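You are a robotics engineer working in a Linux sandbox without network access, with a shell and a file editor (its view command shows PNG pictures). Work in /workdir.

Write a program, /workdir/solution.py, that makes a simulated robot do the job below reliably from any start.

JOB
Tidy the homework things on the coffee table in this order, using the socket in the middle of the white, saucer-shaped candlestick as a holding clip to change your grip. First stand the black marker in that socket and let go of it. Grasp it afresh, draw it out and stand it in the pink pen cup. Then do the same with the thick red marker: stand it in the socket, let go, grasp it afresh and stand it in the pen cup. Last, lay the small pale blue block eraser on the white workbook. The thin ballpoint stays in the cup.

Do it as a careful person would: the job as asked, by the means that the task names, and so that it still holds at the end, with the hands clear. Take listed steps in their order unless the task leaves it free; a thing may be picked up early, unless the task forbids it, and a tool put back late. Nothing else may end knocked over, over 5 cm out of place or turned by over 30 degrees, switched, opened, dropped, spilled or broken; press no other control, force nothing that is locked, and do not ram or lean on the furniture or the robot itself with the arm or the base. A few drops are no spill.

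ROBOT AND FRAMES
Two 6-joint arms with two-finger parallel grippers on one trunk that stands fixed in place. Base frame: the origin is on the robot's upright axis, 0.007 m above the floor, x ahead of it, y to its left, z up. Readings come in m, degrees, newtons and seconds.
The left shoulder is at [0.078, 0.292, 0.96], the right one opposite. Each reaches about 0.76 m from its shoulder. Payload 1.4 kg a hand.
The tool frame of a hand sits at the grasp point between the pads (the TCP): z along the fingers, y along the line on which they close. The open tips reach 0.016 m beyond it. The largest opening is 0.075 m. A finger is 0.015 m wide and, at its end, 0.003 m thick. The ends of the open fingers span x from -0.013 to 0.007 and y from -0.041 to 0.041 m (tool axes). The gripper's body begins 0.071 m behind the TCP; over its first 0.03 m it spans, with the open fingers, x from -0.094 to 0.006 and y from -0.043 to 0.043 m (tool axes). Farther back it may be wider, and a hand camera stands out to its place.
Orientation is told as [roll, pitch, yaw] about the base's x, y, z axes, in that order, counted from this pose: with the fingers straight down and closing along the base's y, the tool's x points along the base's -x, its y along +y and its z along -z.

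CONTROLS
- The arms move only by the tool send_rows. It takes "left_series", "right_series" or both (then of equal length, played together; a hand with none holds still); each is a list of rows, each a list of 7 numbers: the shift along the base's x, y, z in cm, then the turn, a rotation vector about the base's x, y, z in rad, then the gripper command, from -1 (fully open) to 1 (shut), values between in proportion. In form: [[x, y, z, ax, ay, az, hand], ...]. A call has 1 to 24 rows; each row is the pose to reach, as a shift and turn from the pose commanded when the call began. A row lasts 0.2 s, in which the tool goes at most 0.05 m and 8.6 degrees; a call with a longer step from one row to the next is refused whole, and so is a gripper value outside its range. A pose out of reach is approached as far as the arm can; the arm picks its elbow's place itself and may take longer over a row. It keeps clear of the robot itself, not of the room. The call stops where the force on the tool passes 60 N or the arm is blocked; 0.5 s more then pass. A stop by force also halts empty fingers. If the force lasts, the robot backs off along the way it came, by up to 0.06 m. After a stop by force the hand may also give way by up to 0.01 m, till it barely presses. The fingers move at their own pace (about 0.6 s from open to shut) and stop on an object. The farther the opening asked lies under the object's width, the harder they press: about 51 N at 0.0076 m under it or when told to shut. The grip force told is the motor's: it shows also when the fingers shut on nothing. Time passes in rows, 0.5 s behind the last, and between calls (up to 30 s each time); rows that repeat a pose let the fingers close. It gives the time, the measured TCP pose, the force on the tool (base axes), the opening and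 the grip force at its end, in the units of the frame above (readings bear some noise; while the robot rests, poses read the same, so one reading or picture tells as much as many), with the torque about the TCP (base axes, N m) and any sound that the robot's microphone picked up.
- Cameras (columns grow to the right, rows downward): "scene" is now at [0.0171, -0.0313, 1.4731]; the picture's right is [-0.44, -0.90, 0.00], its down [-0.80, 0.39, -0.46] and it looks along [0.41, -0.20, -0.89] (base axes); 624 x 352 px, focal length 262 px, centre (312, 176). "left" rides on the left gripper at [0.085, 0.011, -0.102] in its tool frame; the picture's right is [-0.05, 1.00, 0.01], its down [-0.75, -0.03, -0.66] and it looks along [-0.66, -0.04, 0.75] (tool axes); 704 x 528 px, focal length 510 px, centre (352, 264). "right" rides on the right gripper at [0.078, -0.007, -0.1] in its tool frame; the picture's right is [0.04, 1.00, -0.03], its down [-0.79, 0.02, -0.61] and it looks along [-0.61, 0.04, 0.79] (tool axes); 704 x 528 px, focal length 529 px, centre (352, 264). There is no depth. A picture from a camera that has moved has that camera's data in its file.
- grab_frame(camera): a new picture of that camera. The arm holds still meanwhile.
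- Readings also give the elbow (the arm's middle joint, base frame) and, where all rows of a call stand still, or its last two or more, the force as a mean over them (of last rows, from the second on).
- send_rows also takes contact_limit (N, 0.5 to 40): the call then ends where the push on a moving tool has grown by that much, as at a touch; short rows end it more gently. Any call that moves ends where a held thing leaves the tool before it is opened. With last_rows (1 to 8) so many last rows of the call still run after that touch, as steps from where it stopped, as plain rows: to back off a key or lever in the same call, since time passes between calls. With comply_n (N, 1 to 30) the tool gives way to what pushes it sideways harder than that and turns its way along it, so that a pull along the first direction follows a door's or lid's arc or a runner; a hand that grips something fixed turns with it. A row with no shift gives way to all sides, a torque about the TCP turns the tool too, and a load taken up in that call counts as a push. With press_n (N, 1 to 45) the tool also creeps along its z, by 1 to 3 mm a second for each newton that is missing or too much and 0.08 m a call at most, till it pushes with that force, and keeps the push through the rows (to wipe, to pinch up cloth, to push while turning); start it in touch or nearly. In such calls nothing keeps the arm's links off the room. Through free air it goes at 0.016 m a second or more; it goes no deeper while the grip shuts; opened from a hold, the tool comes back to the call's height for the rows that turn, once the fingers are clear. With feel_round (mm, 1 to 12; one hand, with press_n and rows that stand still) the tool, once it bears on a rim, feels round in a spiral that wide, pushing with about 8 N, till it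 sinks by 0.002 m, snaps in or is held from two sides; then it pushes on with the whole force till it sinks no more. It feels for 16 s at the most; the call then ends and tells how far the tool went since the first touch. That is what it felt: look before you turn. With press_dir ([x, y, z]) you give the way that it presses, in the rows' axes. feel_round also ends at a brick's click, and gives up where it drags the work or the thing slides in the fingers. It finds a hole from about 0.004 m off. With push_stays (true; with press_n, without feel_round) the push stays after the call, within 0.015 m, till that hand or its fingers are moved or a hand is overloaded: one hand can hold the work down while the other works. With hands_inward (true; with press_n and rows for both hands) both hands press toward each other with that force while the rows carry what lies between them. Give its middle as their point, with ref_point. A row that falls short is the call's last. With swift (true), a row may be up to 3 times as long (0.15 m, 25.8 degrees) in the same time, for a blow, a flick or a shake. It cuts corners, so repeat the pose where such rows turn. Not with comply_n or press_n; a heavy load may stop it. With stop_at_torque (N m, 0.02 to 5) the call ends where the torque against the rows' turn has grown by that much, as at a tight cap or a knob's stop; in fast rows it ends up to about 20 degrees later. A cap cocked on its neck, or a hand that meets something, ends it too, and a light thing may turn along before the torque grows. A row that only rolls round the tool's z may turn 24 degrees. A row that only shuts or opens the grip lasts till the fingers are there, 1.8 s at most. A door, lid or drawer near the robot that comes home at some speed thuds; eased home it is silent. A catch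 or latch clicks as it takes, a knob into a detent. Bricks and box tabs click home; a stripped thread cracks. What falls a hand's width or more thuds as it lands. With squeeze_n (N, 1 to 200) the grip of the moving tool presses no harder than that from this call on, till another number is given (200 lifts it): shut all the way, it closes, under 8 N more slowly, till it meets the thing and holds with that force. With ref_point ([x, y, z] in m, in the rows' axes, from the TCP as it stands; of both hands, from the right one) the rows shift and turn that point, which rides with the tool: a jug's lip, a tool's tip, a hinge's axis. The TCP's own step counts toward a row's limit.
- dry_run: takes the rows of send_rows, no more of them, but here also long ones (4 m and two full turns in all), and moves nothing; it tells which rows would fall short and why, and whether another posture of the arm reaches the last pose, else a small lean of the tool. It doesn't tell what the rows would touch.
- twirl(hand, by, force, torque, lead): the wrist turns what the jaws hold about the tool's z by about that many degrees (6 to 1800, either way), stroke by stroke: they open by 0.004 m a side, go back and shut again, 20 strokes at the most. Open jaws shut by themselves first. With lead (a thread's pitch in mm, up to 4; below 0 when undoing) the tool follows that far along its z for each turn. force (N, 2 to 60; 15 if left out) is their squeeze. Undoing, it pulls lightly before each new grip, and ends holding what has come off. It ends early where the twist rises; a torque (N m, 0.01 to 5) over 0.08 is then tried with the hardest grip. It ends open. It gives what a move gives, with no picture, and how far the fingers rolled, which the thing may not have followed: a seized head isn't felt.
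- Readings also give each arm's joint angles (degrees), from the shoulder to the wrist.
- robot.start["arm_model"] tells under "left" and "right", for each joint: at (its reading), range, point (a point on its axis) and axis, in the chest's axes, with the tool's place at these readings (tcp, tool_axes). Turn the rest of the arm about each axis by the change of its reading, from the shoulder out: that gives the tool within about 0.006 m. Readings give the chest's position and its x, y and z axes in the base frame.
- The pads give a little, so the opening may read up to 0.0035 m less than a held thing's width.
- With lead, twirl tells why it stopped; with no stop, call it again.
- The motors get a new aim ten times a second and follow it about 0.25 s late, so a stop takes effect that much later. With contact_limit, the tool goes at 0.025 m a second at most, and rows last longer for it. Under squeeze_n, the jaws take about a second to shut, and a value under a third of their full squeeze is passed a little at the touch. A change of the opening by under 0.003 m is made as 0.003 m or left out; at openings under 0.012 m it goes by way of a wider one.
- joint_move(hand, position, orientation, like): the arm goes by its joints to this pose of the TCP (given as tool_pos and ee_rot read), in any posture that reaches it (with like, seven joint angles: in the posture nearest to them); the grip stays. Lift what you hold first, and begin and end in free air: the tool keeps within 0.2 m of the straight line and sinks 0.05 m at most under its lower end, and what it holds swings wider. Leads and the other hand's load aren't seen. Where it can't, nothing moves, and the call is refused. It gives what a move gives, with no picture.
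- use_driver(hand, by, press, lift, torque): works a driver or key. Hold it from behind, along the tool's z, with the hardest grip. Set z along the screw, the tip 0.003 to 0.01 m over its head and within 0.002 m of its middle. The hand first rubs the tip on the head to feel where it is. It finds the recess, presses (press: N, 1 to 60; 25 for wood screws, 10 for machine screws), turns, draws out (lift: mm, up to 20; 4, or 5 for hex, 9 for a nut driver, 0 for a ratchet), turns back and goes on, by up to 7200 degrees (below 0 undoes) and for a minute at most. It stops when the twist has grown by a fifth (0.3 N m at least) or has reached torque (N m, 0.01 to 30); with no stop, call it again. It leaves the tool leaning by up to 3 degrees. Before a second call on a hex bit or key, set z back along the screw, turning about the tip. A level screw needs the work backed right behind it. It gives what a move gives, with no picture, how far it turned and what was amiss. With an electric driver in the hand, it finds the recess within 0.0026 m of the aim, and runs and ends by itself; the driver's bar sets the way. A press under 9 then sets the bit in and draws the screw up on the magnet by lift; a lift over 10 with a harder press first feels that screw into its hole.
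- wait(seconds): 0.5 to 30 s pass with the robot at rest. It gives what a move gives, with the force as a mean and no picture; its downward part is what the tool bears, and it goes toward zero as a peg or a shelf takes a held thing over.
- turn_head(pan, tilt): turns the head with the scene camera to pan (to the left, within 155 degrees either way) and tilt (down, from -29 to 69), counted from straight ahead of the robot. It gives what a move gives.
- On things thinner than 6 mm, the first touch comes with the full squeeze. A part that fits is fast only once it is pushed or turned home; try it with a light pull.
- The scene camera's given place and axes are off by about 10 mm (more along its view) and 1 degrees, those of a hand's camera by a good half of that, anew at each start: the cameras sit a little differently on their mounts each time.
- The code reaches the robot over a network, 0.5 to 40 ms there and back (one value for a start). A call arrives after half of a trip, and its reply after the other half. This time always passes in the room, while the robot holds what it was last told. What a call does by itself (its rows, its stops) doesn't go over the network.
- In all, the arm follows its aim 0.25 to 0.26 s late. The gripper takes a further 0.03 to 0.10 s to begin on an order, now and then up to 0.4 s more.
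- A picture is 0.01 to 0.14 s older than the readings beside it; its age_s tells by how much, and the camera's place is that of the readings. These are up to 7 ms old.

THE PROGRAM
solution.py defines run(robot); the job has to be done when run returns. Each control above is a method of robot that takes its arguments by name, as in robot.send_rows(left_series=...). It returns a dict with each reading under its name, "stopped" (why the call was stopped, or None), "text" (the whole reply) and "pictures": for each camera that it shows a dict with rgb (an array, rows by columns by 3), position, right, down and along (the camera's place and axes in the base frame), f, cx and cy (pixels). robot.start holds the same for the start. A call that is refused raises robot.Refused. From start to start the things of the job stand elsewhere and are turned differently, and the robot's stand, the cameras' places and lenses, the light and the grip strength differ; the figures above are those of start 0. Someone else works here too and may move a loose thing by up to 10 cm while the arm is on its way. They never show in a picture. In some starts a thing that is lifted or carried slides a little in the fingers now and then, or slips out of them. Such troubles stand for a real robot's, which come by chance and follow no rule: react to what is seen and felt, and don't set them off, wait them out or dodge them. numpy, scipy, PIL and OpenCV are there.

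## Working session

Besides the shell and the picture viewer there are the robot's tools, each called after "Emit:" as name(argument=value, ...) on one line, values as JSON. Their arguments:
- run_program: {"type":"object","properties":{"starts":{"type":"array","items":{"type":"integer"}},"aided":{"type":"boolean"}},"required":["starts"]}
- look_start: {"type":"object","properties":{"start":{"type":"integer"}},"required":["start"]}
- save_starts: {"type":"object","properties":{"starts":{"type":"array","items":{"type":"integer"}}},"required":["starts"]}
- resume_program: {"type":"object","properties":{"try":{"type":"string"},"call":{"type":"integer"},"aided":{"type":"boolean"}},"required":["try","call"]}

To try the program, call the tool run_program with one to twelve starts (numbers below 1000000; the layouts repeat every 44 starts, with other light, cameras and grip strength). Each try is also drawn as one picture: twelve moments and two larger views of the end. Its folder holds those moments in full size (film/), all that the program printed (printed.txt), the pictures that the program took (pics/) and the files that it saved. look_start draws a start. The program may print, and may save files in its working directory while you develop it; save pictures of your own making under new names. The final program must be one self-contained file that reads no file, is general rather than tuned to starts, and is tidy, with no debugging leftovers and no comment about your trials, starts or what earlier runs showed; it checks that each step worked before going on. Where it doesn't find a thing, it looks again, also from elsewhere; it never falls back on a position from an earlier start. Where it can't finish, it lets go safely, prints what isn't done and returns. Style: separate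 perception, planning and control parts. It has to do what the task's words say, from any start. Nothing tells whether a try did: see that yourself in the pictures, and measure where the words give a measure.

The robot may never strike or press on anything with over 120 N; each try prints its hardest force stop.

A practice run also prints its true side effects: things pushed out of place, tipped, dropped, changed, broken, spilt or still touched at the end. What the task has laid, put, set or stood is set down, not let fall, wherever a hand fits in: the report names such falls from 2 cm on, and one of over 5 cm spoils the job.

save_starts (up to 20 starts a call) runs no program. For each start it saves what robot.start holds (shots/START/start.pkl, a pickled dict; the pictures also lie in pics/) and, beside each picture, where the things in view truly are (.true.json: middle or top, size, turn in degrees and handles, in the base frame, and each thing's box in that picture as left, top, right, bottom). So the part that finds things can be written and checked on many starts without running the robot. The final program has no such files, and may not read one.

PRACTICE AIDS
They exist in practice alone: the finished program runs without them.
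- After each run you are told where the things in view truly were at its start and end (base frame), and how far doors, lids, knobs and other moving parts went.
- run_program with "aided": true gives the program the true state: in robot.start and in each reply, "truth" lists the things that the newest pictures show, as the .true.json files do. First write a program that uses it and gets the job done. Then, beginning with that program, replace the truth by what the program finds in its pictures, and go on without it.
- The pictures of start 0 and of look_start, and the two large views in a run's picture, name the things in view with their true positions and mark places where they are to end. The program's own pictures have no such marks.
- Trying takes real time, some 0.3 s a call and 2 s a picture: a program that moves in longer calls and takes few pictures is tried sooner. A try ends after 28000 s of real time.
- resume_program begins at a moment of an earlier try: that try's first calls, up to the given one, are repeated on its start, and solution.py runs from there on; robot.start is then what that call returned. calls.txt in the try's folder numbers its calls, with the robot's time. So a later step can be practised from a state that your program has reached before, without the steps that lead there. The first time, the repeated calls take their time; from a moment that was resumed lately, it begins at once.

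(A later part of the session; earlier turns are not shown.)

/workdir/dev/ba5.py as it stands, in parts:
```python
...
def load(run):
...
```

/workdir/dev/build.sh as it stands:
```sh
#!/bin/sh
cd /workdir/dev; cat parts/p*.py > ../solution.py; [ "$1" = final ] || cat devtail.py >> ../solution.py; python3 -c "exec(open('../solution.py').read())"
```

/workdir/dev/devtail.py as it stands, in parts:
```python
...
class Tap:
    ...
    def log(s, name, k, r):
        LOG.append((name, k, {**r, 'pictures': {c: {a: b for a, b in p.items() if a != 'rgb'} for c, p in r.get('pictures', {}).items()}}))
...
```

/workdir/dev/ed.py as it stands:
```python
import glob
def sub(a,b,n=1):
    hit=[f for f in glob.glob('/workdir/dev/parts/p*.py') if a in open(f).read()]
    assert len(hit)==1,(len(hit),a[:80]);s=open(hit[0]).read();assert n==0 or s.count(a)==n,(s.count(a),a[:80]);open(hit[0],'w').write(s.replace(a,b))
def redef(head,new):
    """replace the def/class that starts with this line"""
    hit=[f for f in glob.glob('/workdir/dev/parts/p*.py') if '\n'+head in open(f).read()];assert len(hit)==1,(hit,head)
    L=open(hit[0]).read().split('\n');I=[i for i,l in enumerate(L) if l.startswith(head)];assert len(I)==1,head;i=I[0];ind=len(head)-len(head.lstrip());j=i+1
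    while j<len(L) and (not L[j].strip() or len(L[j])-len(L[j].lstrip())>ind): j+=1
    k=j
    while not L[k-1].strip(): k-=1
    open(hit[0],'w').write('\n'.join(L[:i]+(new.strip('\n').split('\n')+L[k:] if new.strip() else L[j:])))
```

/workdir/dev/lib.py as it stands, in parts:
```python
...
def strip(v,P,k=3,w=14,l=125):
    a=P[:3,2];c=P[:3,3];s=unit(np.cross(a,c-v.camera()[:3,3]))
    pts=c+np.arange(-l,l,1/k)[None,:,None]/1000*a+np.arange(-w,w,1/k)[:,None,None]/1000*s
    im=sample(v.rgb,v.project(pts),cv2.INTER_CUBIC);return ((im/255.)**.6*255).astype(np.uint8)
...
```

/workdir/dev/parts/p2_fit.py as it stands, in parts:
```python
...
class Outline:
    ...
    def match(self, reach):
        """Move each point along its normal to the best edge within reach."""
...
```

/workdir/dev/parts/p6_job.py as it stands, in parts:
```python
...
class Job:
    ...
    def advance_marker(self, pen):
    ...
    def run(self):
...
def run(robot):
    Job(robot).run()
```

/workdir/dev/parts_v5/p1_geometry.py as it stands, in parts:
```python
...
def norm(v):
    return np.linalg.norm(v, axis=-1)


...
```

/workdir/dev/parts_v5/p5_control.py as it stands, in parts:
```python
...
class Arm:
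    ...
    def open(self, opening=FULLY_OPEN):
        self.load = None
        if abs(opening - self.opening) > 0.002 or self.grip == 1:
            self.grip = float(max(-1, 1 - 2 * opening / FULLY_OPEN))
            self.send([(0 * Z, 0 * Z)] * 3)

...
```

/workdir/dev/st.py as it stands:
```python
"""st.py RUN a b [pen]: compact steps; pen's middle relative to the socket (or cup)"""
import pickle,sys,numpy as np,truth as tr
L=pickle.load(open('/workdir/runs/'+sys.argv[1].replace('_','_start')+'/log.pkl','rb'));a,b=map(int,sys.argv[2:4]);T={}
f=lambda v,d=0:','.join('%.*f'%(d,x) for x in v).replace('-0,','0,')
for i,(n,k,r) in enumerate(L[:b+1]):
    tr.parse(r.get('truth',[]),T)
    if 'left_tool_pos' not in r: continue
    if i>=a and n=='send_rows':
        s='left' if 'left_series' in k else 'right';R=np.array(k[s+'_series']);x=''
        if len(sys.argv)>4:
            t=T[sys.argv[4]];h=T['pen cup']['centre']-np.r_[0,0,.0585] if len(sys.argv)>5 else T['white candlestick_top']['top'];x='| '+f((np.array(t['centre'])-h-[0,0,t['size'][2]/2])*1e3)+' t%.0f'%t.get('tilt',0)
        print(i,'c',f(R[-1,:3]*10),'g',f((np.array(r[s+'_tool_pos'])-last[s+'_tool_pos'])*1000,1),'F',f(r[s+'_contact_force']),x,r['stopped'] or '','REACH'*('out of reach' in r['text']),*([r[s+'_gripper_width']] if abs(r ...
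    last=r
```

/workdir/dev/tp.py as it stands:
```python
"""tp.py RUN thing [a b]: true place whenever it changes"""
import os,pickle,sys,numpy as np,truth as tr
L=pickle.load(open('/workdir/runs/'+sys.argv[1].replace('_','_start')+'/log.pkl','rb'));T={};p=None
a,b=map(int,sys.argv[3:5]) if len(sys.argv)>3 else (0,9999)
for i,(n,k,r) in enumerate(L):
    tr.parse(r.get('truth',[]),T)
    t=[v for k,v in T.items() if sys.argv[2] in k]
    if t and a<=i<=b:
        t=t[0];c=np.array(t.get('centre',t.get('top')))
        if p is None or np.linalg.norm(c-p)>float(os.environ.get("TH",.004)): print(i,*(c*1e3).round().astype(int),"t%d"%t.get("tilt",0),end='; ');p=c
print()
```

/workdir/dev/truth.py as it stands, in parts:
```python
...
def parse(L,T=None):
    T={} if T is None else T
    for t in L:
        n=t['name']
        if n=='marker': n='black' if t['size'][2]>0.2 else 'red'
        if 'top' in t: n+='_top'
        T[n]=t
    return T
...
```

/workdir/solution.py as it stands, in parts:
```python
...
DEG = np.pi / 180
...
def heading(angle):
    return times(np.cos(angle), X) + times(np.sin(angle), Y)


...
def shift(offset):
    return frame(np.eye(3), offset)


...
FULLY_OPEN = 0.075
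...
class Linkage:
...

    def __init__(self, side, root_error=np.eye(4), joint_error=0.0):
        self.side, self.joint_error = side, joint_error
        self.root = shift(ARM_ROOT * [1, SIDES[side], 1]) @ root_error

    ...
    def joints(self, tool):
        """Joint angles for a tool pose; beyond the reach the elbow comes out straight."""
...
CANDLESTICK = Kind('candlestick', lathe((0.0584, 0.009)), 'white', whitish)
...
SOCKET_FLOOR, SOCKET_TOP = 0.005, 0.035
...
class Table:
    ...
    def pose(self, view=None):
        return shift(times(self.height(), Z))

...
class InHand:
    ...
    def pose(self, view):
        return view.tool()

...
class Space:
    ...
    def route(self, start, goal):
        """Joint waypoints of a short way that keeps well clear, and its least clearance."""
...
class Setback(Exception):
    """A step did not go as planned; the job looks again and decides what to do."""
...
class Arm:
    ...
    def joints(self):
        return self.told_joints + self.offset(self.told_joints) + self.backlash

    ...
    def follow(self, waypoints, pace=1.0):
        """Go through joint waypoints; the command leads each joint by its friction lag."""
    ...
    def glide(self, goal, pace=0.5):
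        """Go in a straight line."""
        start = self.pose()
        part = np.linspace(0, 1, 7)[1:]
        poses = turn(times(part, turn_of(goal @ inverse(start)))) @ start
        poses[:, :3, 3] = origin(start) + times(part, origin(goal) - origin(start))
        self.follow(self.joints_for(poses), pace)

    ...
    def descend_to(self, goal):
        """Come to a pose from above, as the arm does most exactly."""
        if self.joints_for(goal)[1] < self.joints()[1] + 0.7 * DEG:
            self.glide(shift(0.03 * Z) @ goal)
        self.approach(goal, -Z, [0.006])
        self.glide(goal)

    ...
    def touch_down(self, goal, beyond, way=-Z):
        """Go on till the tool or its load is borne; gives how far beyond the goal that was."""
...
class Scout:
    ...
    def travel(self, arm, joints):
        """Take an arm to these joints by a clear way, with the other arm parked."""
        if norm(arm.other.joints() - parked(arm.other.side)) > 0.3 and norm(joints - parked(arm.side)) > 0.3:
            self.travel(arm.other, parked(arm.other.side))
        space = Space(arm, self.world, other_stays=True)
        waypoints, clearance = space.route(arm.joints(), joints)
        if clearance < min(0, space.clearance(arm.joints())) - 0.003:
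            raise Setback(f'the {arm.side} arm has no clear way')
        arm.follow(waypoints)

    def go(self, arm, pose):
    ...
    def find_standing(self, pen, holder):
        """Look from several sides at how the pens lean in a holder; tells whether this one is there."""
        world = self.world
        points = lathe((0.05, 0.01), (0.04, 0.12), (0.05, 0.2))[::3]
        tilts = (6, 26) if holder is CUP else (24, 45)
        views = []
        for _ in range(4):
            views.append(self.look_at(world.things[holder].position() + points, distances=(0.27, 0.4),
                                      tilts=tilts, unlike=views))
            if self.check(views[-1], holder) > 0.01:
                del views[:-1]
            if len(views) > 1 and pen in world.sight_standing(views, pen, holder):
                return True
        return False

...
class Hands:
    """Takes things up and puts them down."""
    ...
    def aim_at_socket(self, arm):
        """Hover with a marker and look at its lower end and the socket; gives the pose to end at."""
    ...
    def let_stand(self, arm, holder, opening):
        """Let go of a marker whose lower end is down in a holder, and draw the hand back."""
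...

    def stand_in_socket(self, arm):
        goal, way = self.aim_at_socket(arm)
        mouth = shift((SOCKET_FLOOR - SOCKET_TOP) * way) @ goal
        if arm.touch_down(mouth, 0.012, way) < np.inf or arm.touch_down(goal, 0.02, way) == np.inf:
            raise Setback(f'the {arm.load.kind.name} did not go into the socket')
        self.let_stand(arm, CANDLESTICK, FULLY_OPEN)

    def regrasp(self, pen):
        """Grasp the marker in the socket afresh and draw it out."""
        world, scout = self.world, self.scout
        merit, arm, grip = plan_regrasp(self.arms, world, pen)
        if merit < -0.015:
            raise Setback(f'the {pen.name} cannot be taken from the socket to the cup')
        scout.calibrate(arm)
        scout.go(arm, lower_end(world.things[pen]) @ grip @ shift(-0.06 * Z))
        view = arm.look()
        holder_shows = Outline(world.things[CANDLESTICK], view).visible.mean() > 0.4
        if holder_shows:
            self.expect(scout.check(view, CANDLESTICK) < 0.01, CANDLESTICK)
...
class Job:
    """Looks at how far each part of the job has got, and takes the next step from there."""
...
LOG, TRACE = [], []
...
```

View /workdir/dev/m.png

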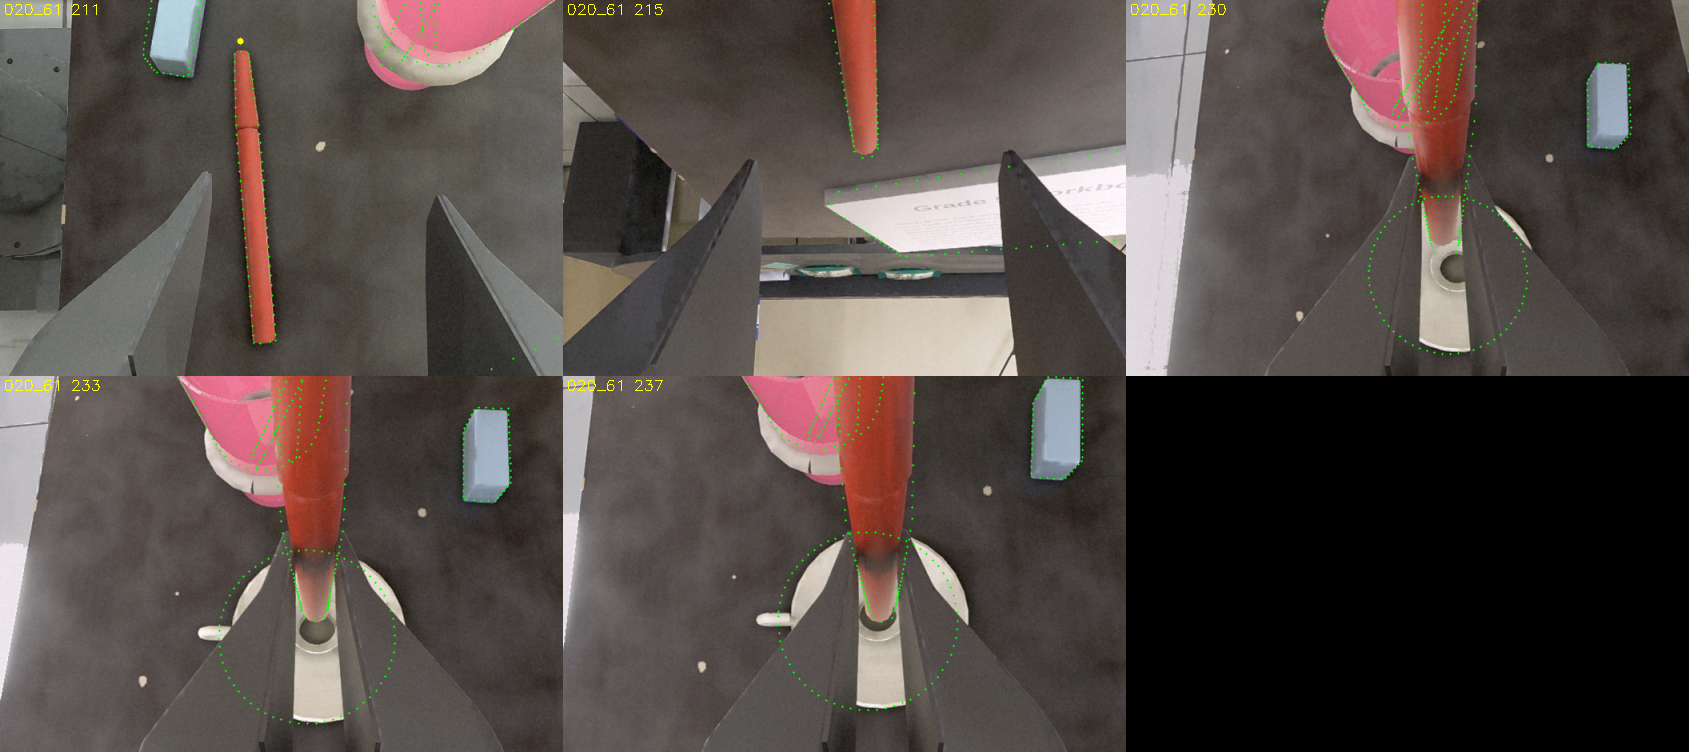

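```bash
cd /workdir/dev && export OMP_NUM_THREADS=1 && cat > e22.py <<'E'
from ed import *
redef('    def stand_in_socket(self, arm):','''
    def stand_in_socket(self, arm):
        """Lower a marker into the socket; where it seems to land on the rim, feel round for the hole."""
        aim, way = self.aim_at_socket(arm)
        around = 0.0055 * heading(np.arctan2(aim[1, 2], aim[0, 2]) + np.array([180, 0, 90, -90]) * DEG)
        mouth, depths = SOCKET_FLOOR - SOCKET_TOP, []
        for goal in (aim, *shift(around) @ aim, aim):
            if depths:
                arm.glide(shift(-0.04 * way) @ arm.pose())
                arm.descend_to(shift((min(*depths, mouth) - 0.01) * way) @ goal)
            depth = mouth + arm.touch_down(shift(mouth * way) @ goal, 0.012, way)
            depths.append(depth if depth < np.inf else arm.touch_down(goal, 0.022, way))
            if depths[-1] == np.inf:
                break
            if depths[-1] > np.clip(min(depths) + 0.018, -0.018, -0.009):
                return self.let_stand(arm, CANDLESTICK, FULLY_OPEN)
        raise Setback(f'the {arm.load.kind.name} did not go into the socket')
''')
sub('''        waypoints, clearance = space.route(arm.joints(), joints)
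        if clearance < min(0, space.clearance(arm.joints())) - 0.003:
            raise Setback(f'the {arm.side} arm has no clear way')
        arm.follow(waypoints)
''','''        for _ in range(4):
            waypoints, clearance = space.route(arm.joints(), joints)
            if clearance > min(0, space.clearance(arm.joints())) - 0.003:
                return arm.follow(waypoints)
        raise Setback(f'the {arm.side} arm has no clear way')
''')
E
python3 e22.py && cat > inj1.py <<'E'

_aim = Hands.aim_at_socket
_n = [0]
def _bad(s, arm):
    goal, way = _aim(s, arm); _n[0] += 1
    a = np.random.default_rng(int(abs(goal[0, 3]) * 1e6)).uniform(0, 6.3)
    off = 0.0065 * heading(a) + (0.013 * -Z if _n[0] == 2 and a > 4.2 else 0) 
    if off[2]: off[:2] = 0
    TRACE.append('%3d INJECT %s ahead %.0f' % (len(LOG) - 1, (off * 1e3).round(1), np.degrees(np.arctan2(goal[1, 2], goal[0, 2]))))
    goal = shift(off) @ goal
    arm.descend_to(shift(-(0.038 - off[2]) * way) @ goal)
    return goal, way
Hands.aim_at_socket = _bad
Job.advance_eraser = lambda s: True
E
./build.sh && cat inj1.py >> ../solution.py
```

```text
(no output)
```

Emit:
run_program(starts=[41,3,9,15,23,37], aided=true)

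```text
start 41: the program ran to its end; ended at 763 s after 567 calls; force stops 0; side effects: none; picture: runs/021_start41/film.png
truly, at the start (base frame, m): marker middle [0.46, -0.065, 0.448], turned -87.0 degrees; white candlestick top [0.601, 0.219, 0.445], turned 3.0 degrees; marker middle [0.452, 0.003, 0.448], turned -87.0 degrees; eraser middle [0.46, 0.078, 0.453], turned 103.0 degrees; workbook middle [0.654, -0.263, 0.447], turned 146.0 degrees; enamel candlestick middle [0.613, 0.22, 0.457], turned 3.0 degrees; pen cup middle [0.624, 0.045, 0.503], turned 140.0 degrees; coffee table middle [0.616, 0.08, 0.219], turned -89.0 degrees
truly, at the end (base frame, m): marker middle [0.614, 0.048, 0.552], turned 110.0 degrees; white candlestick top [0.616, 0.22, 0.445], turned 3.0 degrees; pen cup top [0.626, 0.045, 0.444], turned 140.0 degrees; marker middle [0.634, 0.033, 0.537], turned 92.0 degrees; eraser middle [0.46, 0.078, 0.453], turned 103.0 degrees; workbook middle [0.654, -0.263, 0.447], turned 146.0 degrees
Trying again: the black marker did not go into the socket.
Trying again: the red marker did not go into the socket.
Trying again: the red marker did not go into the socket.
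Trying again: the red marker did not go into the socket.

start 3: the program ran to its end; ended at 359 s after 236 calls; force stops 0; side effects: none; picture: runs/021_start3/film.png
truly, at the start (base frame, m): marker middle [0.298, -0.235, 0.438], turned -94.0 degrees; white candlestick top [0.48, -0.031, 0.436], turned 114.0 degrees; marker middle [0.287, -0.211, 0.438], turned -94.0 degrees; eraser middle [0.341, -0.133, 0.444], turned -115.0 degrees; workbook middle [0.402, -0.484, 0.438], turned -14.0 degrees; ballpoint pen middle [0.494, -0.168, 0.518], turned -138.0 degrees; pen cup middle [0.48, -0.154, 0.494], turned -137.0 degrees; enamel candlestick middle [0.475, -0.019, 0.448], turned 114.0 degrees; coffee table middle [0.456, -0.155, 0.215], turned -95.0 degrees
truly, at the end (base frame, m): marker middle [0.493, -0.18, 0.541], turned 51.0 degrees; white candlestick top [0.479, -0.031, 0.436], turned 114.0 degrees; marker middle [0.491, -0.148, 0.527], turned 41.0 degrees; eraser middle [0.341, -0.133, 0.444], turned -115.0 degrees; workbook middle [0.402, -0.484, 0.438], turned -14.0 degrees

start 9: the program ran to its end; ended at 478 s after 314 calls; force stops 0; side effects: none; picture: runs/021_start9/film.png
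truly, at the start (base frame, m): marker middle [0.342, -0.01, 0.452], turned -84.0 degrees; white candlestick top [0.462, 0.235, 0.449], turned 6.0 degrees; marker middle [0.327, 0.011, 0.452], turned -84.0 degrees; eraser middle [0.333, 0.092, 0.457], turned -158.0 degrees; workbook middle [0.562, -0.246, 0.451], turned 161.0 degrees; ballpoint pen middle [0.519, 0.082, 0.531], turned -84.0 degrees; enamel candlestick middle [0.474, 0.237, 0.461], turned 6.0 degrees; pen cup middle [0.499, 0.079, 0.507], turned -84.0 degrees; coffee table middle [0.485, 0.097, 0.225], turned -85.0 degrees; glass middle [0.61, 0.494, 0.509], turned -84.0 degrees
truly, at the end (base frame, m): marker middle [0.5, 0.065, 0.556], turned -127.0 degrees; white candlestick top [0.462, 0.236, 0.449], turned 6.0 degrees; marker middle [0.498, 0.092, 0.541], turned -26.0 degrees; eraser middle [0.333, 0.092, 0.457], turned -158.0 degrees; workbook middle [0.562, -0.246, 0.451], turned 161.0 degrees

start 15: the program ran to its end; ended at 377 s after 252 calls; force stops 0; side effects: none; picture: runs/021_start15/film.png
truly, at the start (base frame, m): marker middle [0.317, 0.121, 0.432], turned -95.0 degrees; white candlestick top [0.475, 0.333, 0.43], turned -5.0 degrees; marker middle [0.311, 0.096, 0.432], turned -95.0 degrees; eraser middle [0.315, 0.303, 0.438], turned 179.0 degrees; workbook middle [0.532, -0.05, 0.431], turned -89.0 degrees; ballpoint pen middle [0.502, 0.171, 0.511], turned -95.0 degrees; pen cup middle [0.482, 0.172, 0.487], turned -95.0 degrees; enamel candlestick middle [0.487, 0.332, 0.442], turned -5.0 degrees; coffee table middle [0.472, 0.193, 0.216], turned -96.0 degrees; glass middle [0.661, 0.541, 0.489], turned -95.0 degrees
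truly, at the end (base frame, m): marker middle [0.483, 0.161, 0.536], turned -48.0 degrees; white candlestick top [0.468, 0.333, 0.43], turned -5.0 degrees; marker middle [0.484, 0.183, 0.521], turned 59.0 degrees; eraser middle [0.315, 0.303, 0.438], turned 179.0 degrees; workbook middle [0.532, -0.05, 0.431], turned -89.0 degrees

start 23: the program ran to its end; ended at 361 s after 243 calls; force stops 0; side effects: none; picture: runs/021_start23/film.png
truly, at the start (base frame, m): marker middle [0.308, -0.26, 0.435], turned -90.0 degrees; white candlestick top [0.453, -0.03, 0.433], turned 0.0 degrees; marker middle [0.296, -0.237, 0.435], turned -90.0 degrees; eraser middle [0.354, -0.069, 0.441], turned -26.0 degrees; workbook middle [0.431, -0.453, 0.434], turned -173.0 degrees; ballpoint pen middle [0.482, -0.208, 0.514], turned 145.0 degrees; pen cup middle [0.492, -0.192, 0.49], turned 146.0 degrees; enamel candlestick middle [0.465, -0.03, 0.445], turned 0.0 degrees; coffee table middle [0.461, -0.17, 0.211], turned -92.0 degrees
truly, at the end (base frame, m): marker middle [0.482, -0.187, 0.539], turned 44.0 degrees; white candlestick top [0.453, -0.031, 0.433], turned 0.0 degrees; marker middle [0.503, -0.198, 0.524], turned 1.0 degrees; eraser middle [0.354, -0.069, 0.441], turned -26.0 degrees; workbook middle [0.431, -0.453, 0.434], turned -173.0 degrees

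start 37: the program ran to its end; ended at 561 s after 356 calls; force stops 0; side effects: none; picture: runs/021_start37/film.png
truly, at the start (base frame, m): marker middle [0.379, -0.081, 0.462], turned -97.0 degrees; white candlestick top [0.568, 0.178, 0.46], turned -7.0 degrees; marker middle [0.383, -0.011, 0.462], turned -97.0 degrees; eraser middle [0.394, 0.125, 0.468], turned 43.0 degrees; workbook middle [0.524, -0.245, 0.462], turned 173.0 degrees; ballpoint pen middle [0.555, -0.009, 0.541], turned 99.0 degrees; pen cup middle [0.574, -0.005, 0.517], turned 99.0 degrees; enamel candlestick middle [0.58, 0.177, 0.472], turned -7.0 degrees; coffee table middle [0.559, 0.038, 0.231], turned -98.0 degrees
truly, at the end (base frame, m): marker middle [0.574, 0.024, 0.565], turned 14.0 degrees; white candlestick top [0.571, 0.177, 0.46], turned -7.0 degrees; pen cup top [0.574, -0.005, 0.459], turned 99.0 degrees; marker middle [0.575, -0.017, 0.551], turned 86.0 degrees; eraser middle [0.394, 0.125, 0.468], turned 43.0 degrees; workbook middle [0.524, -0.245, 0.462], turned 173.0 degrees
Trying again: the black marker is not seen where it was.
Trying again: the black marker did not go into the socket.
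Trying again: the red marker is not seen where it was.
```

```bash
cd /workdir/runs && for r in 021*; do echo -n "$r: "; grep -E "INJECT|touch_down\(\w+ 0.0(120|220)" $r/trace.txt | awk '/INJECT/{$2="";printf "\n   %s |",$0;next} $NF!="inf"{printf " %s@%s", $NF, $1}'; echo; done; cd ../dev; python3 - <<'E'
import re,subprocess
for run in('021_41','021_37'):
  pen='black';out=[]
  for l in open('/workdir/runs/%s/trace.txt'%run.replace('_','_start')):
    if 'advance_marker(red' in l: pen='red'
    m=re.match(r'\s*(\d+)\s+touch_down\(\w+ 0.0120',l)
    if m:
        i=int(m.group(1));o=subprocess.run(['python3','st.py',run,str(i),str(i+7),pen],capture_output=True,text=True).stdout.strip().split('\n')
        p=[x.split('|')[1].split()[0] for x in o];z=[int(x.split(',')[2]) for x in p];k=min(range(len(z)),key=lambda j:abs(z[j]-31));out.append(f'{i}:{p[0]}>{p[k]}')
  print(run,' '.join(out))
E
```

```text
021_start15: 
   58  [-5.6 -3.3 0. ] ahead -66 | 0.0018@68
   156  [-2.8 5.9 0. ] ahead -60 | 0.0084@159 0.0083@169 0.0044@188
021_start23: 
   58  [ 4.3 -4.9 0. ] ahead -30 | 0.0062@61 0.0017@79
   168  [-5.6 -3.4 0. ] ahead -24 | 0.0022@179
021_start3: 
   57  [-6.3 1.4 0. ] ahead -30 | 0.0041@68
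   159  [-4.6 -4.6 0. ] ahead -23 | 0.0033@170
021_start37: 
   84  [3. 5.7 0. ] ahead -72 | 0.0053@87 0.0054@97 0.0052@108 0.0051@118 0.0051@128 0.0049@139
   159  [-5.7 -3.2 0. ] ahead -78 | 0.0011@170
   270  [3.3 5.6 0. ] ahead -72 | 0.0028@271 0.0029@279 -0.0013@296
021_start41: 
   75  [4.4 4.8 0. ] ahead 48 | 0.0083@76 0.0082@86 0.0079@97 0.0077@108 0.0078@118 0.0078@129
   150  [-5.2 -3.9 0. ] ahead 47 | 0.0067@153 0.0065@164 0.0023@182
   276  [5.8 3. 0. ] ahead 47 | 0.0062@277 0.0063@286 0.0061@296 0.0060@307 0.0060@316 0.0060@327
   346  [ 4.9 -4.3 0. ] ahead 47 | 0.0061@347 0.0061@357 0.0063@366 0.0061@376 0.0061@386 0.0061@396
   415  [ 3. -5.8 0. ] ahead 47 | 0.0065@416 0.0060@426 0.0066@436 0.0067@447 0.0059@458 0.0068@468
   488  [-2.2 6.1 0. ] ahead 45 | 0.0038@498
021_start9: 
   74  [ 6.3 -1.6 0. ] ahead 60 | 0.0054@75 0.0057@84 0.0056@94 0.0018@112
   203  [-5.4 3.6 0. ] ahead 54 | 0.0041@206 0.0039@215 0.0036@225 0.0041@234 -0.0001@252
021_41 76:8,6,41>7,7,32 86:1,2,42>3,3,30 97:10,9,46>10,10,30 108:0,11,41>2,10,31 118:11,3,43>10,3,33 129:6,7,42>6,7,31 153:-5,-6,41>-5,-5,30 164:-9,-9,40>-6,-10,33 174:0,-2,41>3,-2,31 277:8,1,40>9,1,32 286:3,-3,42>2,-3,31 296:11,9,44>9,7,32 307:-1,10,38>0,8,30 316:9,0,41>10,0,31 327:4,4,40>6,2,31 347:5,-2,39>6,-4,32 357:-1,-8,37>1,-9,30 366:9,0,42>10,-2,30 376:3,-2,41>3,-2,31 386:12,-8,42>12,-9,32 396:5,-5,41>8,-5,30 416:2,-6,38>4,-7,31 426:-2,-12,42>-3,-11,30 436:4,-4,42>4,-4,33 447:-4,-5,45>-2,-4,31 458:2,-11,43>2,-12,31 468:1,-7,44>-1,-7,31 491:-7,8,41>-7,8,32
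021_37 87:4,9,40>2,9,31 97:1,15,41>0,14,31 108:4,5,40>3,4,32 118:7,12,41>6,10,32 128:-3,8,43>-5,7,32 139:1,9,42>2,9,31 162:-6,-2,38>-6,0,30 271:3,5,34>2,5,32 279:0,12,36>0,12,32 288:2,1,35>3,1,31
```

```bash
cd /workdir/dev && cat > t_land.py <<'E'
import re,glob,pickle,sys,numpy as np,truth as tr
from scipy.spatial.transform import Rotation
np.set_printoptions(precision=1,suppress=True,linewidth=200)
R=[]
for d in sorted(sum((glob.glob('/workdir/runs/%s_start*'%p) for p in sys.argv[1:]),[])):
    L=pickle.load(open(d+'/log.pkl','rb'));pen='black';st={}
    for l in open(d+'/trace.txt'):
        if 'advance_marker(red' in l: pen='red'
        m=re.match(r'\s*(\d+)\s+touch_down\((\w+) 0.0120',l)
        if m and pen not in [v[0] for v in st.values()]: st[int(m.group(1))]=(pen,m.group(2))
    T={};cur=None
    for i,(n,k,r) in enumerate(L):
        tr.parse(r.get('truth',[]),T)
        if i in st: cur=st[i];h=np.array(T['white candlestick_top']['top']);first=None
        if cur:
            t=T[cur[0]];p=(np.array(t['centre'])-h-[0,0,t['size'][2]/2])*1e3
            if p[2]<31 and 'left_tool_pos' in r:
                s=cur[1];rad=h[:2]-[.06,.3 if s=='left' else -.3];rad/=np.linalg.norm(rad)
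                z=Rotation.from_euler('xyz',r[s+'_ee_rot'],degrees=True).as_matrix()@[0,0,-1];a=z[:2]/np.linalg.norm(z[:2]);c=lambda u:u[0]*p[1]-u[1]*p[0]
                if t.get('tilt',0)<2.5: R.append([p[:2]@rad,c(rad),p[:2]@a,c(a),a@rad])
                cur=None
R=np.array(R);print(len(R),'radial tang ahead side',R.mean(0),R.std(0))
for m in (R[:,4]>.5,R[:,4]<=.5): print(m.sum(),R[m].mean(0),R[m].std(0))
E
python3 t_land.py 016 018 019 020
```

```text
85 radial tang ahead side [-0.5 -0.8 -0.9 -0.2  0.4] [1.6 2.  2.1 1.3 0.2]
27 [-0.5 -1.1 -1.2 -0.1  0.6] [1.9 1.9 2.4 1.3 0. ]
58 [-0.5 -0.6 -0.7 -0.2  0.3] [1.3 1.9 2.  1.3 0.2]
```

```bash
cd /workdir/dev && python3 - <<'E'
from ed import *
sub("around = 0.0055 * heading(np.arctan2(aim[1, 2], aim[0, 2]) + np.array([180, 0, 90, -90]) * DEG)","around = 0.006 * heading(np.arctan2(aim[1, 2], aim[0, 2]) + np.array([180, 0, 120, -60, -120, 60]) * DEG)")
E
cd ../runs; cat 01[3-9]*/printed.txt 020*/printed.txt | sed 's/black\|red//' | sort | uniq -c | sort -rn | head -20; grep -l "slipped" */printed.txt; python3 - <<'E'
import glob,pickle
for d in sorted(glob.glob('0[12]*')):
    try: L=pickle.load(open(d+'/log.pkl','rb'))
    except Exception: continue
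    e=[(i,l[:70]) for i,(n,k,r) in enumerate(L) for l in r.get('text','').split('\n') if 'thud' in l or 'left the' in l or 'leaves' in l]+[(i,r['stopped'][:60]) for i,(n,k,r) in enumerate(L) if r.get('stopped')]
    if e: print(d,e[:3])
E
```

```text
     22 Trying again: the  marker is not to be found.
     21 Trying again: the  marker did not go into the socket.
     12 Trying again: the  marker is not seen where it was.
     11 Trying again: the eraser or the workbook is not to be found.
     10 Trying again: the eraser is not seen where it was.
      8 Trying again: the pen cup is not seen where it was.
      7 Trying again: the right arm has no clear way.
      6 Trying again: the workbook is not to be found.
      5 Trying again: the fingers did not shut on the  marker.
      5 Trying again: the  marker slipped out of the fingers.
      3 Trying again: the  marker did not go down to the bottom of the cup.
      3 Trying again: no viewpoint is in reach.
      2 Trying again: the eraser is not to be found.
      2 Trying again: the candlestick is not seen where it was.
      2 Not done, as the eraser or the workbook is not to be found: lay the eraser on the workbook.
      1 Trying again: the workbook is not seen where it was.
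      1 Trying again: the left arm has no clear way.
      1 Trying again: the fingers did not get down beside the  marker.
      1 Trying again: a move was refused: row 9 steps farther than a row can; nothing moved.
      1 Trying again: a move was refused: row 6 steps farther than a row can; nothing moved.
012_start2/printed.txt
014_start7/printed.txt
016_start17/printed.txt
019_start35/printed.txt
012_start0 [(227, 'heard: thud')]
012_start2 [(496, 'stopped in row 6 (right hand): the held thing left the tool; the comma'), (496, 'stopped in row 6 (right hand): the held thing left the tool;')]
012_start4 [(256, 'heard: thud')]
014_start7 [(180, 'stopped in row 20 (right hand): the held thing left the tool; the comm'), (351, 'stopped in row 7 (left hand): the held thing left the tool; the comman'), (180, 'stopped in row 20 (right hand): the held thing left the tool')]
016_start17 [(89, 'stopped in row 5 (left hand): the held thing left the tool; the comman'), (232, 'stopped in row 6 (left hand): the held thing left the tool; the comman'), (89, 'stopped in row 5 (left hand): the held thing left the tool; ')]
019_start35 [(432, 'heard: thud'), (433, 'heard: thud, thud'), (739, 'stopped in row 5 (left hand): the held thing left the tool; the comman')]
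```

```bash
cd /workdir/dev && python3 ev.py 016_17 60 300; python3 tp.py 016_17 black 60 140; python3 tp.py 016_17 red 200 300; python3 ev.py 014_7 150 380;  python3 tp.py 014_7 red 170 200; python3 tp.py 014_7 black 170 200; python3 tp.py 014_7 red 330 370
```

```text
62 td(right)>-0.0001; 73 advance_marker(black) !! the black slipped out of the fingers; 75 plan_pick(black)>0.0060 left; 83 td(left)>-0.0037; 87 grasp(left black:0.54); 98 plan_pick(black)>0.0084 left; 106 td(left)>-0.0022; 110 grasp(left black:0.55); 115 detect_socket(cs:0.00 0.0160)>None; 115 mh(black:0.00) 0.39 t1; 118 mh(black:0.00) 0.39 t0; 121 detect_socket(cs:0.00 0.0030)>None; 121 mh(black:0.00) 0.43 t0; 131 td(left lean0)>-0.0004; 143 ds(black cs) 0.68 t0; 143 plan_regrasp(black)>0.0119 left; 149 grasp(left black:0.72); 156 mh(black:0.00) 0.55 t4; 158 td(left lean3)>-0.0016; 183 ds(black cup) 0.71 t20; 183 ds(bp cup) 0.66; 188 plan_pick(red)>-0.1037 left; 188 plan_relay(red)>0.0105 right; 194 td(right)>0.0006; 200 grasp(right red:0.61); 204 td(right)>0.0002; 215 advance_marker(red) !! the red slipped out of the fingers; 217 plan_pick(red)>0.0104 left; 225 td(left)>-0.0011; 230 grasp(left red:0.58); 240 plan_pick(red)>0.0112 left; 248 td(left)>0.0011; 254 grasp(left red:0.56); 259 mh(red:0.00) 0.43 t0; 262 mh(red:0.00) 0.44 t0; 265 mh(red:0.00) 0.43 t1; 273 td(left lean0)>-0.0146; 282 ds(red cs) 0.77 t1; 282 plan_regrasp(red)>0.0119 left; 288 grasp(left red:0.77); 295 mh(red:0.00) 0.58 t1; 297 td(left lean3)>-0.0018; 
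60 270 -117 482 t90; 61 342 -97 483 t90; 62 340 -105 462 t89; 63 343 -103 452 t89; 64 343 -103 447 t90; 65 341 -105 442 t89; 66 344 -103 439 t90; 68 343 -104 433 t90; 89 336 -98 433 t90; 112 336 -95 481 t89; 113 433 98 649 t3; 114 426 102 638 t1; 116 426 107 612 t0; 117 426 109 604 t0; 119 426 102 588 t0; 120 426 102 584 t0; 122 423 102 579 t0; 124 424 102 574 t1; 126 425 102 568 t1; 128 425 102 562 t1; 130 424 102 555 t1; 131 423 102 551 t1; 132 424 102 547 t1; 134 421 102 541 t1; 
200 266 -138 433 t90; 202 270 -139 482 t90; 203 342 -144 481 t90; 204 343 -145 463 t91; 205 340 -146 454 t91; 206 345 -144 448 t91; 207 344 -144 444 t91; 208 343 -145 440 t91; 210 342 -145 435 t91; 232 343 -133 433 t90; 256 341 -128 480 t89; 257 412 88 665 t15; 258 422 97 620 t0; 260 424 106 595 t1; 261 423 107 585 t0; 263 420 99 573 t1; 264 422 99 566 t1; 266 423 99 560 t1; 267 424 99 556 t1; 269 422 100 550 t1; 271 420 100 545 t1; 272 420 100 541 t1; 274 419 100 534 t1; 276 427 99 537 t2; 277 428 97 523 t1; 290 429 98 531 t2; 291 430 97 536 t1; 292 433 97 552 t1; 293 433 98 583 t2; 294 434 -57 674 t1; 296 426 -48 654 t6; 298 430 -47 643 t6; 299 430 -47 634 t6; 300 431 -47 624 t6; 
152 plan_pick(black)>-0.0657 left; 152 plan_relay(black)>0.0068 right; 154 track_pen(black)>False; 158 td(right)>-0.0137; 160 grasp(right black:0.48) !! the fingers did not shut on the black; 164 advance_marker(black) !! the black slipped out of the fingers; 168 plan_pick(black)>-0.0340 left; 168 plan_relay(black)>0.0104 right; 175 td(right)>-0.0123; 177 grasp(right black:0.56); 185 plan_pick(black)>-0.0092 left; 185 plan_relay(black)>0.0084 right; 191 td(right)>-0.0019; 196 grasp(right black:0.30); 200 td(right)>-0.0023; 217 plan_pick(black)>0.0115 left; 223 td(left)>-0.0002; 228 grasp(left black:0.48); 232 mh(black:0.00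) 0.55 t1; 235 mh(black:0.00) 0.54 t1; 247 td(left lean0)>0.0029; 261 ds(black cs) 0.63 t1; 261 plan_regrasp(black)>0.0119 left; 264 track_pen(black)>False; 268 grasp(left black:0.63); 275 mh(black:0.00) 0.63 t4; 277 td(left lean3)>0.0010; 304 ds(black cup) 0.61 t0; 304 ds(bp cup) 0.70; 309 plan_pick(red)>-0.1322 right; 309 plan_relay(red)>0.0116 right; 315 td(right)>-0.0013; 320 grasp(right red:0.48); 324 td(right)>-0.0012; 335 advance_marker(red) !! the red slipped out of the fingers; 337 plan_pick(red)>0.0109 left; 345 td(left)>-0.0101; 348 grasp(left red:0.46); 356 plan_pick(red)>0.0109 left; 363 td(left)>-0.0003; 368 grasp(left red:0.57); 373 mh(red:0.00) 0.44 t0; 376 mh(red:0.00) 0.44 t1; 379 mh(red:0.00) 0.44 t0; 
170 246 -152 418 t90; 
170 248 -65 418 t90; 179 250 -66 472 t90; 180 330 -74 425 t95; 198 330 -74 475 t95; 199 299 71 472 t94; 200 297 68 452 t95; 
330 317 -100 418 t90; 333 312 -102 418 t90; 350 315 -107 474 t90; 351 305 -24 418 t90; 370 304 -21 466 t89; 
```

```bash
cd /workdir/dev && cat > t_jump.py <<'E'
import glob,pickle,sys,numpy as np,truth as tr
for d in sorted(sum((glob.glob('/workdir/runs/%s_start*'%p) for p in sys.argv[1:]),[])):
    L=pickle.load(open(d+'/log.pkl','rb'));T={};P={};out=[];w=[.07,.07];shut=-99
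    for i,(n,k,r) in enumerate(L):
        tr.parse(r.get('truth',[]),T)
        if 'left_gripper_width' in r and max(r['left_grip_force'],r['right_grip_force'])>5: shut=i
        for n,t in T.items():
            p=np.array(t.get('centre') or t.get('top'))
            if n in P and np.linalg.norm((p-P[n])[:2])>.02 and abs(p[2]-P[n][2])<.004 and i-shut>2 and (n not in('black','red') or t.get('tilt',0)>80): out.append(f'{n}@{i}:{np.linalg.norm(p-P[n])*1e3:.0f}')
            P[n]=p
    pr=open(d+'/printed.txt').read().replace('Trying again: the ','').replace(' is not seen where it was.','?').split('\n')
    if out or any(pr): print(d[14:],out,[p[:30] for p in pr if p][:4])
E
python3 t_jump.py 015 016 018 019 020 021
```

```text
Traceback (most recent call last):
  File "/workdir/dev/t_jump.py", line 3, in <module>
    L=pickle.load(open(d+'/log.pkl','rb'));T={};P={};out=[];w=[.07,.07];shut=-99
                  ~~~~^^^^^^^^^^^^^^^^^^^
FileNotFoundError: [Errno 2] No such file or directory: '/workdir/runs/015_start7/log.pkl'
```

```bash
cd /workdir/dev && python3 t_jump.py 016 018 019 020 021
```

```text
016_start1 [] ['black marker did not go into t', 'black marker did not go into t', 'black marker did not go into t', 'right arm has no clear way.']
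016_start13 ['black@53:69'] ['fingers did not shut on the bl', 'right arm has no clear way.', 'right arm has no clear way.', 'right arm has no clear way.']
016_start14 ['black@51:30'] []
016_start15 [] ['eraser is not to be found.', 'eraser is not to be found.', 'eraser?']
016_start17 [] ['black marker slipped out of th', 'red marker slipped out of the ']
016_start5 ['black@52:46'] ['fingers did not get down besid']
016_start6 [] ['black marker did not go into t', 'black marker did not go into t', 'red marker did not go down to ']
016_start7 [] ['black marker did not go down t', 'red marker did not go into the', 'workbook?']
018_start13 ['black@83:60'] ['black marker?', 'Trying again: a move was refus', 'Trying again: a move was refus', 'eraser?']
018_start16 [] ['red marker did not go into the']
018_start20 [] ['eraser?']
018_start22 [] ['Trying again: a move was refus']
018_start24 [] ['eraser?']
018_start25 ['eraser@270:84'] ['black marker did not go down t', 'eraser?']
018_start26 ['eraser@59:59'] ['black marker?']
018_start32 ['eraser@369:89'] ['eraser?']
019_start29 [] ['candlestick?']
019_start30 [] ['pen cup?']
019_start31 ['red@175:91'] ['red marker?']
019_start34 [] ['workbook is not to be found.', 'workbook is not to be found.', 'workbook is not to be found.', 'workbook is not to be found.']
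019_start35 ['black@52:78', 'black@54:21'] ['black marker?', 'red marker did not go into the', 'red marker did not go into the', 'red marker did not go into the']
019_start36 ['black@34:103'] ['black marker?']
019_start38 [] ['candlestick?']
019_start39 [] ['eraser?']
020_start41 [] ['black marker did not go into t', 'black marker did not go into t', 'black marker did not go into t', 'black marker did not go into t']
020_start43 ['black@55:70'] ['black marker?']
020_start61 [] ['left arm has no clear way.']
020_start86 ['black@50:94'] ['black marker?']
021_start37 ['red@234:92'] ['black marker?', 'black marker did not go into t', 'red marker?']
021_start41 [] ['black marker did not go into t', 'red marker did not go into the', 'red marker did not go into the', 'red marker did not go into the']
```

```bash
cd /workdir/dev && ./build.sh final && cat > lint.py <<'E'
import ast,re,collections
s=open('/workdir/solution.py').read();t=ast.parse(s);W=collections.Counter(re.findall(r'\w+',s))
loads=collections.Counter([n.id for n in ast.walk(t) if isinstance(n,ast.Name) and isinstance(n.ctx,ast.Load)]+[n.attr for n in ast.walk(t) if isinstance(n,ast.Attribute) and isinstance(n.ctx,ast.Load)])
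for n in ast.walk(t):
    if isinstance(n,(ast.FunctionDef,ast.ClassDef)) and not loads[n.name] and n.name[0]!='_': print('unused',n.name)
    if isinstance(n,ast.Attribute) and isinstance(n.ctx,ast.Store) and not loads[n.attr]: print('attr',n.attr)
    if isinstance(n,ast.Name) and isinstance(n.ctx,ast.Store) and not loads[n.id] and n.id!='_': print('name',n.id,n.lineno)
    if isinstance(n,ast.FunctionDef):
        u={m.id for m in ast.walk(n) if isinstance(m,ast.Name) and isinstance(m.ctx,ast.Load)}
        for a in [a.arg for a in n.args.args]+[m.id for m in ast.walk(n) if isinstance(m,ast.Name) and isinstance(m.ctx,ast.Store)]:
            if a not in u and a not in('self','_'): print('local',n.name,a)
        d=n.args.args[len(n.args.args)-len(n.args.defaults):];off=n.args.args and n.args.args[0].arg=='self'
        calls=[c for c in ast.walk(t) if isinstance(c,ast.Call) and getattr(c.func,'attr',getattr(c.func,'id',''))==n.name]
        for a in d:
            i=n.args.args.index(a)-off
            if calls and n.name!='__init__' and not any(len(c.args)>i or any(k.arg in(a.arg,None) for k in c.keywords) for c in calls): print('default never given',n.name,a.arg)
L=s.split('\n');print(len(L),'lines; >110:',sum(len(l)>110 for l in L),'max',max(map(len,L)))
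E
python3 lint.py
```

```text
local reddish b
local any_colour g
local any_colour b
default never given linearise step
default never given cup_stances count
local pose view
default never given persist setbacks
default never given deliver attempts
2225 lines; >110: 13 max 117
```

```bash
cd /workdir/dev && ./build.sh && cp -r parts parts_v6 && df -h /workdir | tail -1; python3 -c "print([44*(10+i)+l for i,l in enumerate([0,1,2,4,5,6,8,10,11,12,14,19])])"
```

```text
/dev/vda        252G  5.5G   76G   7% /
[440, 485, 530, 576, 621, 666, 712, 758, 803, 848, 894, 943]
```

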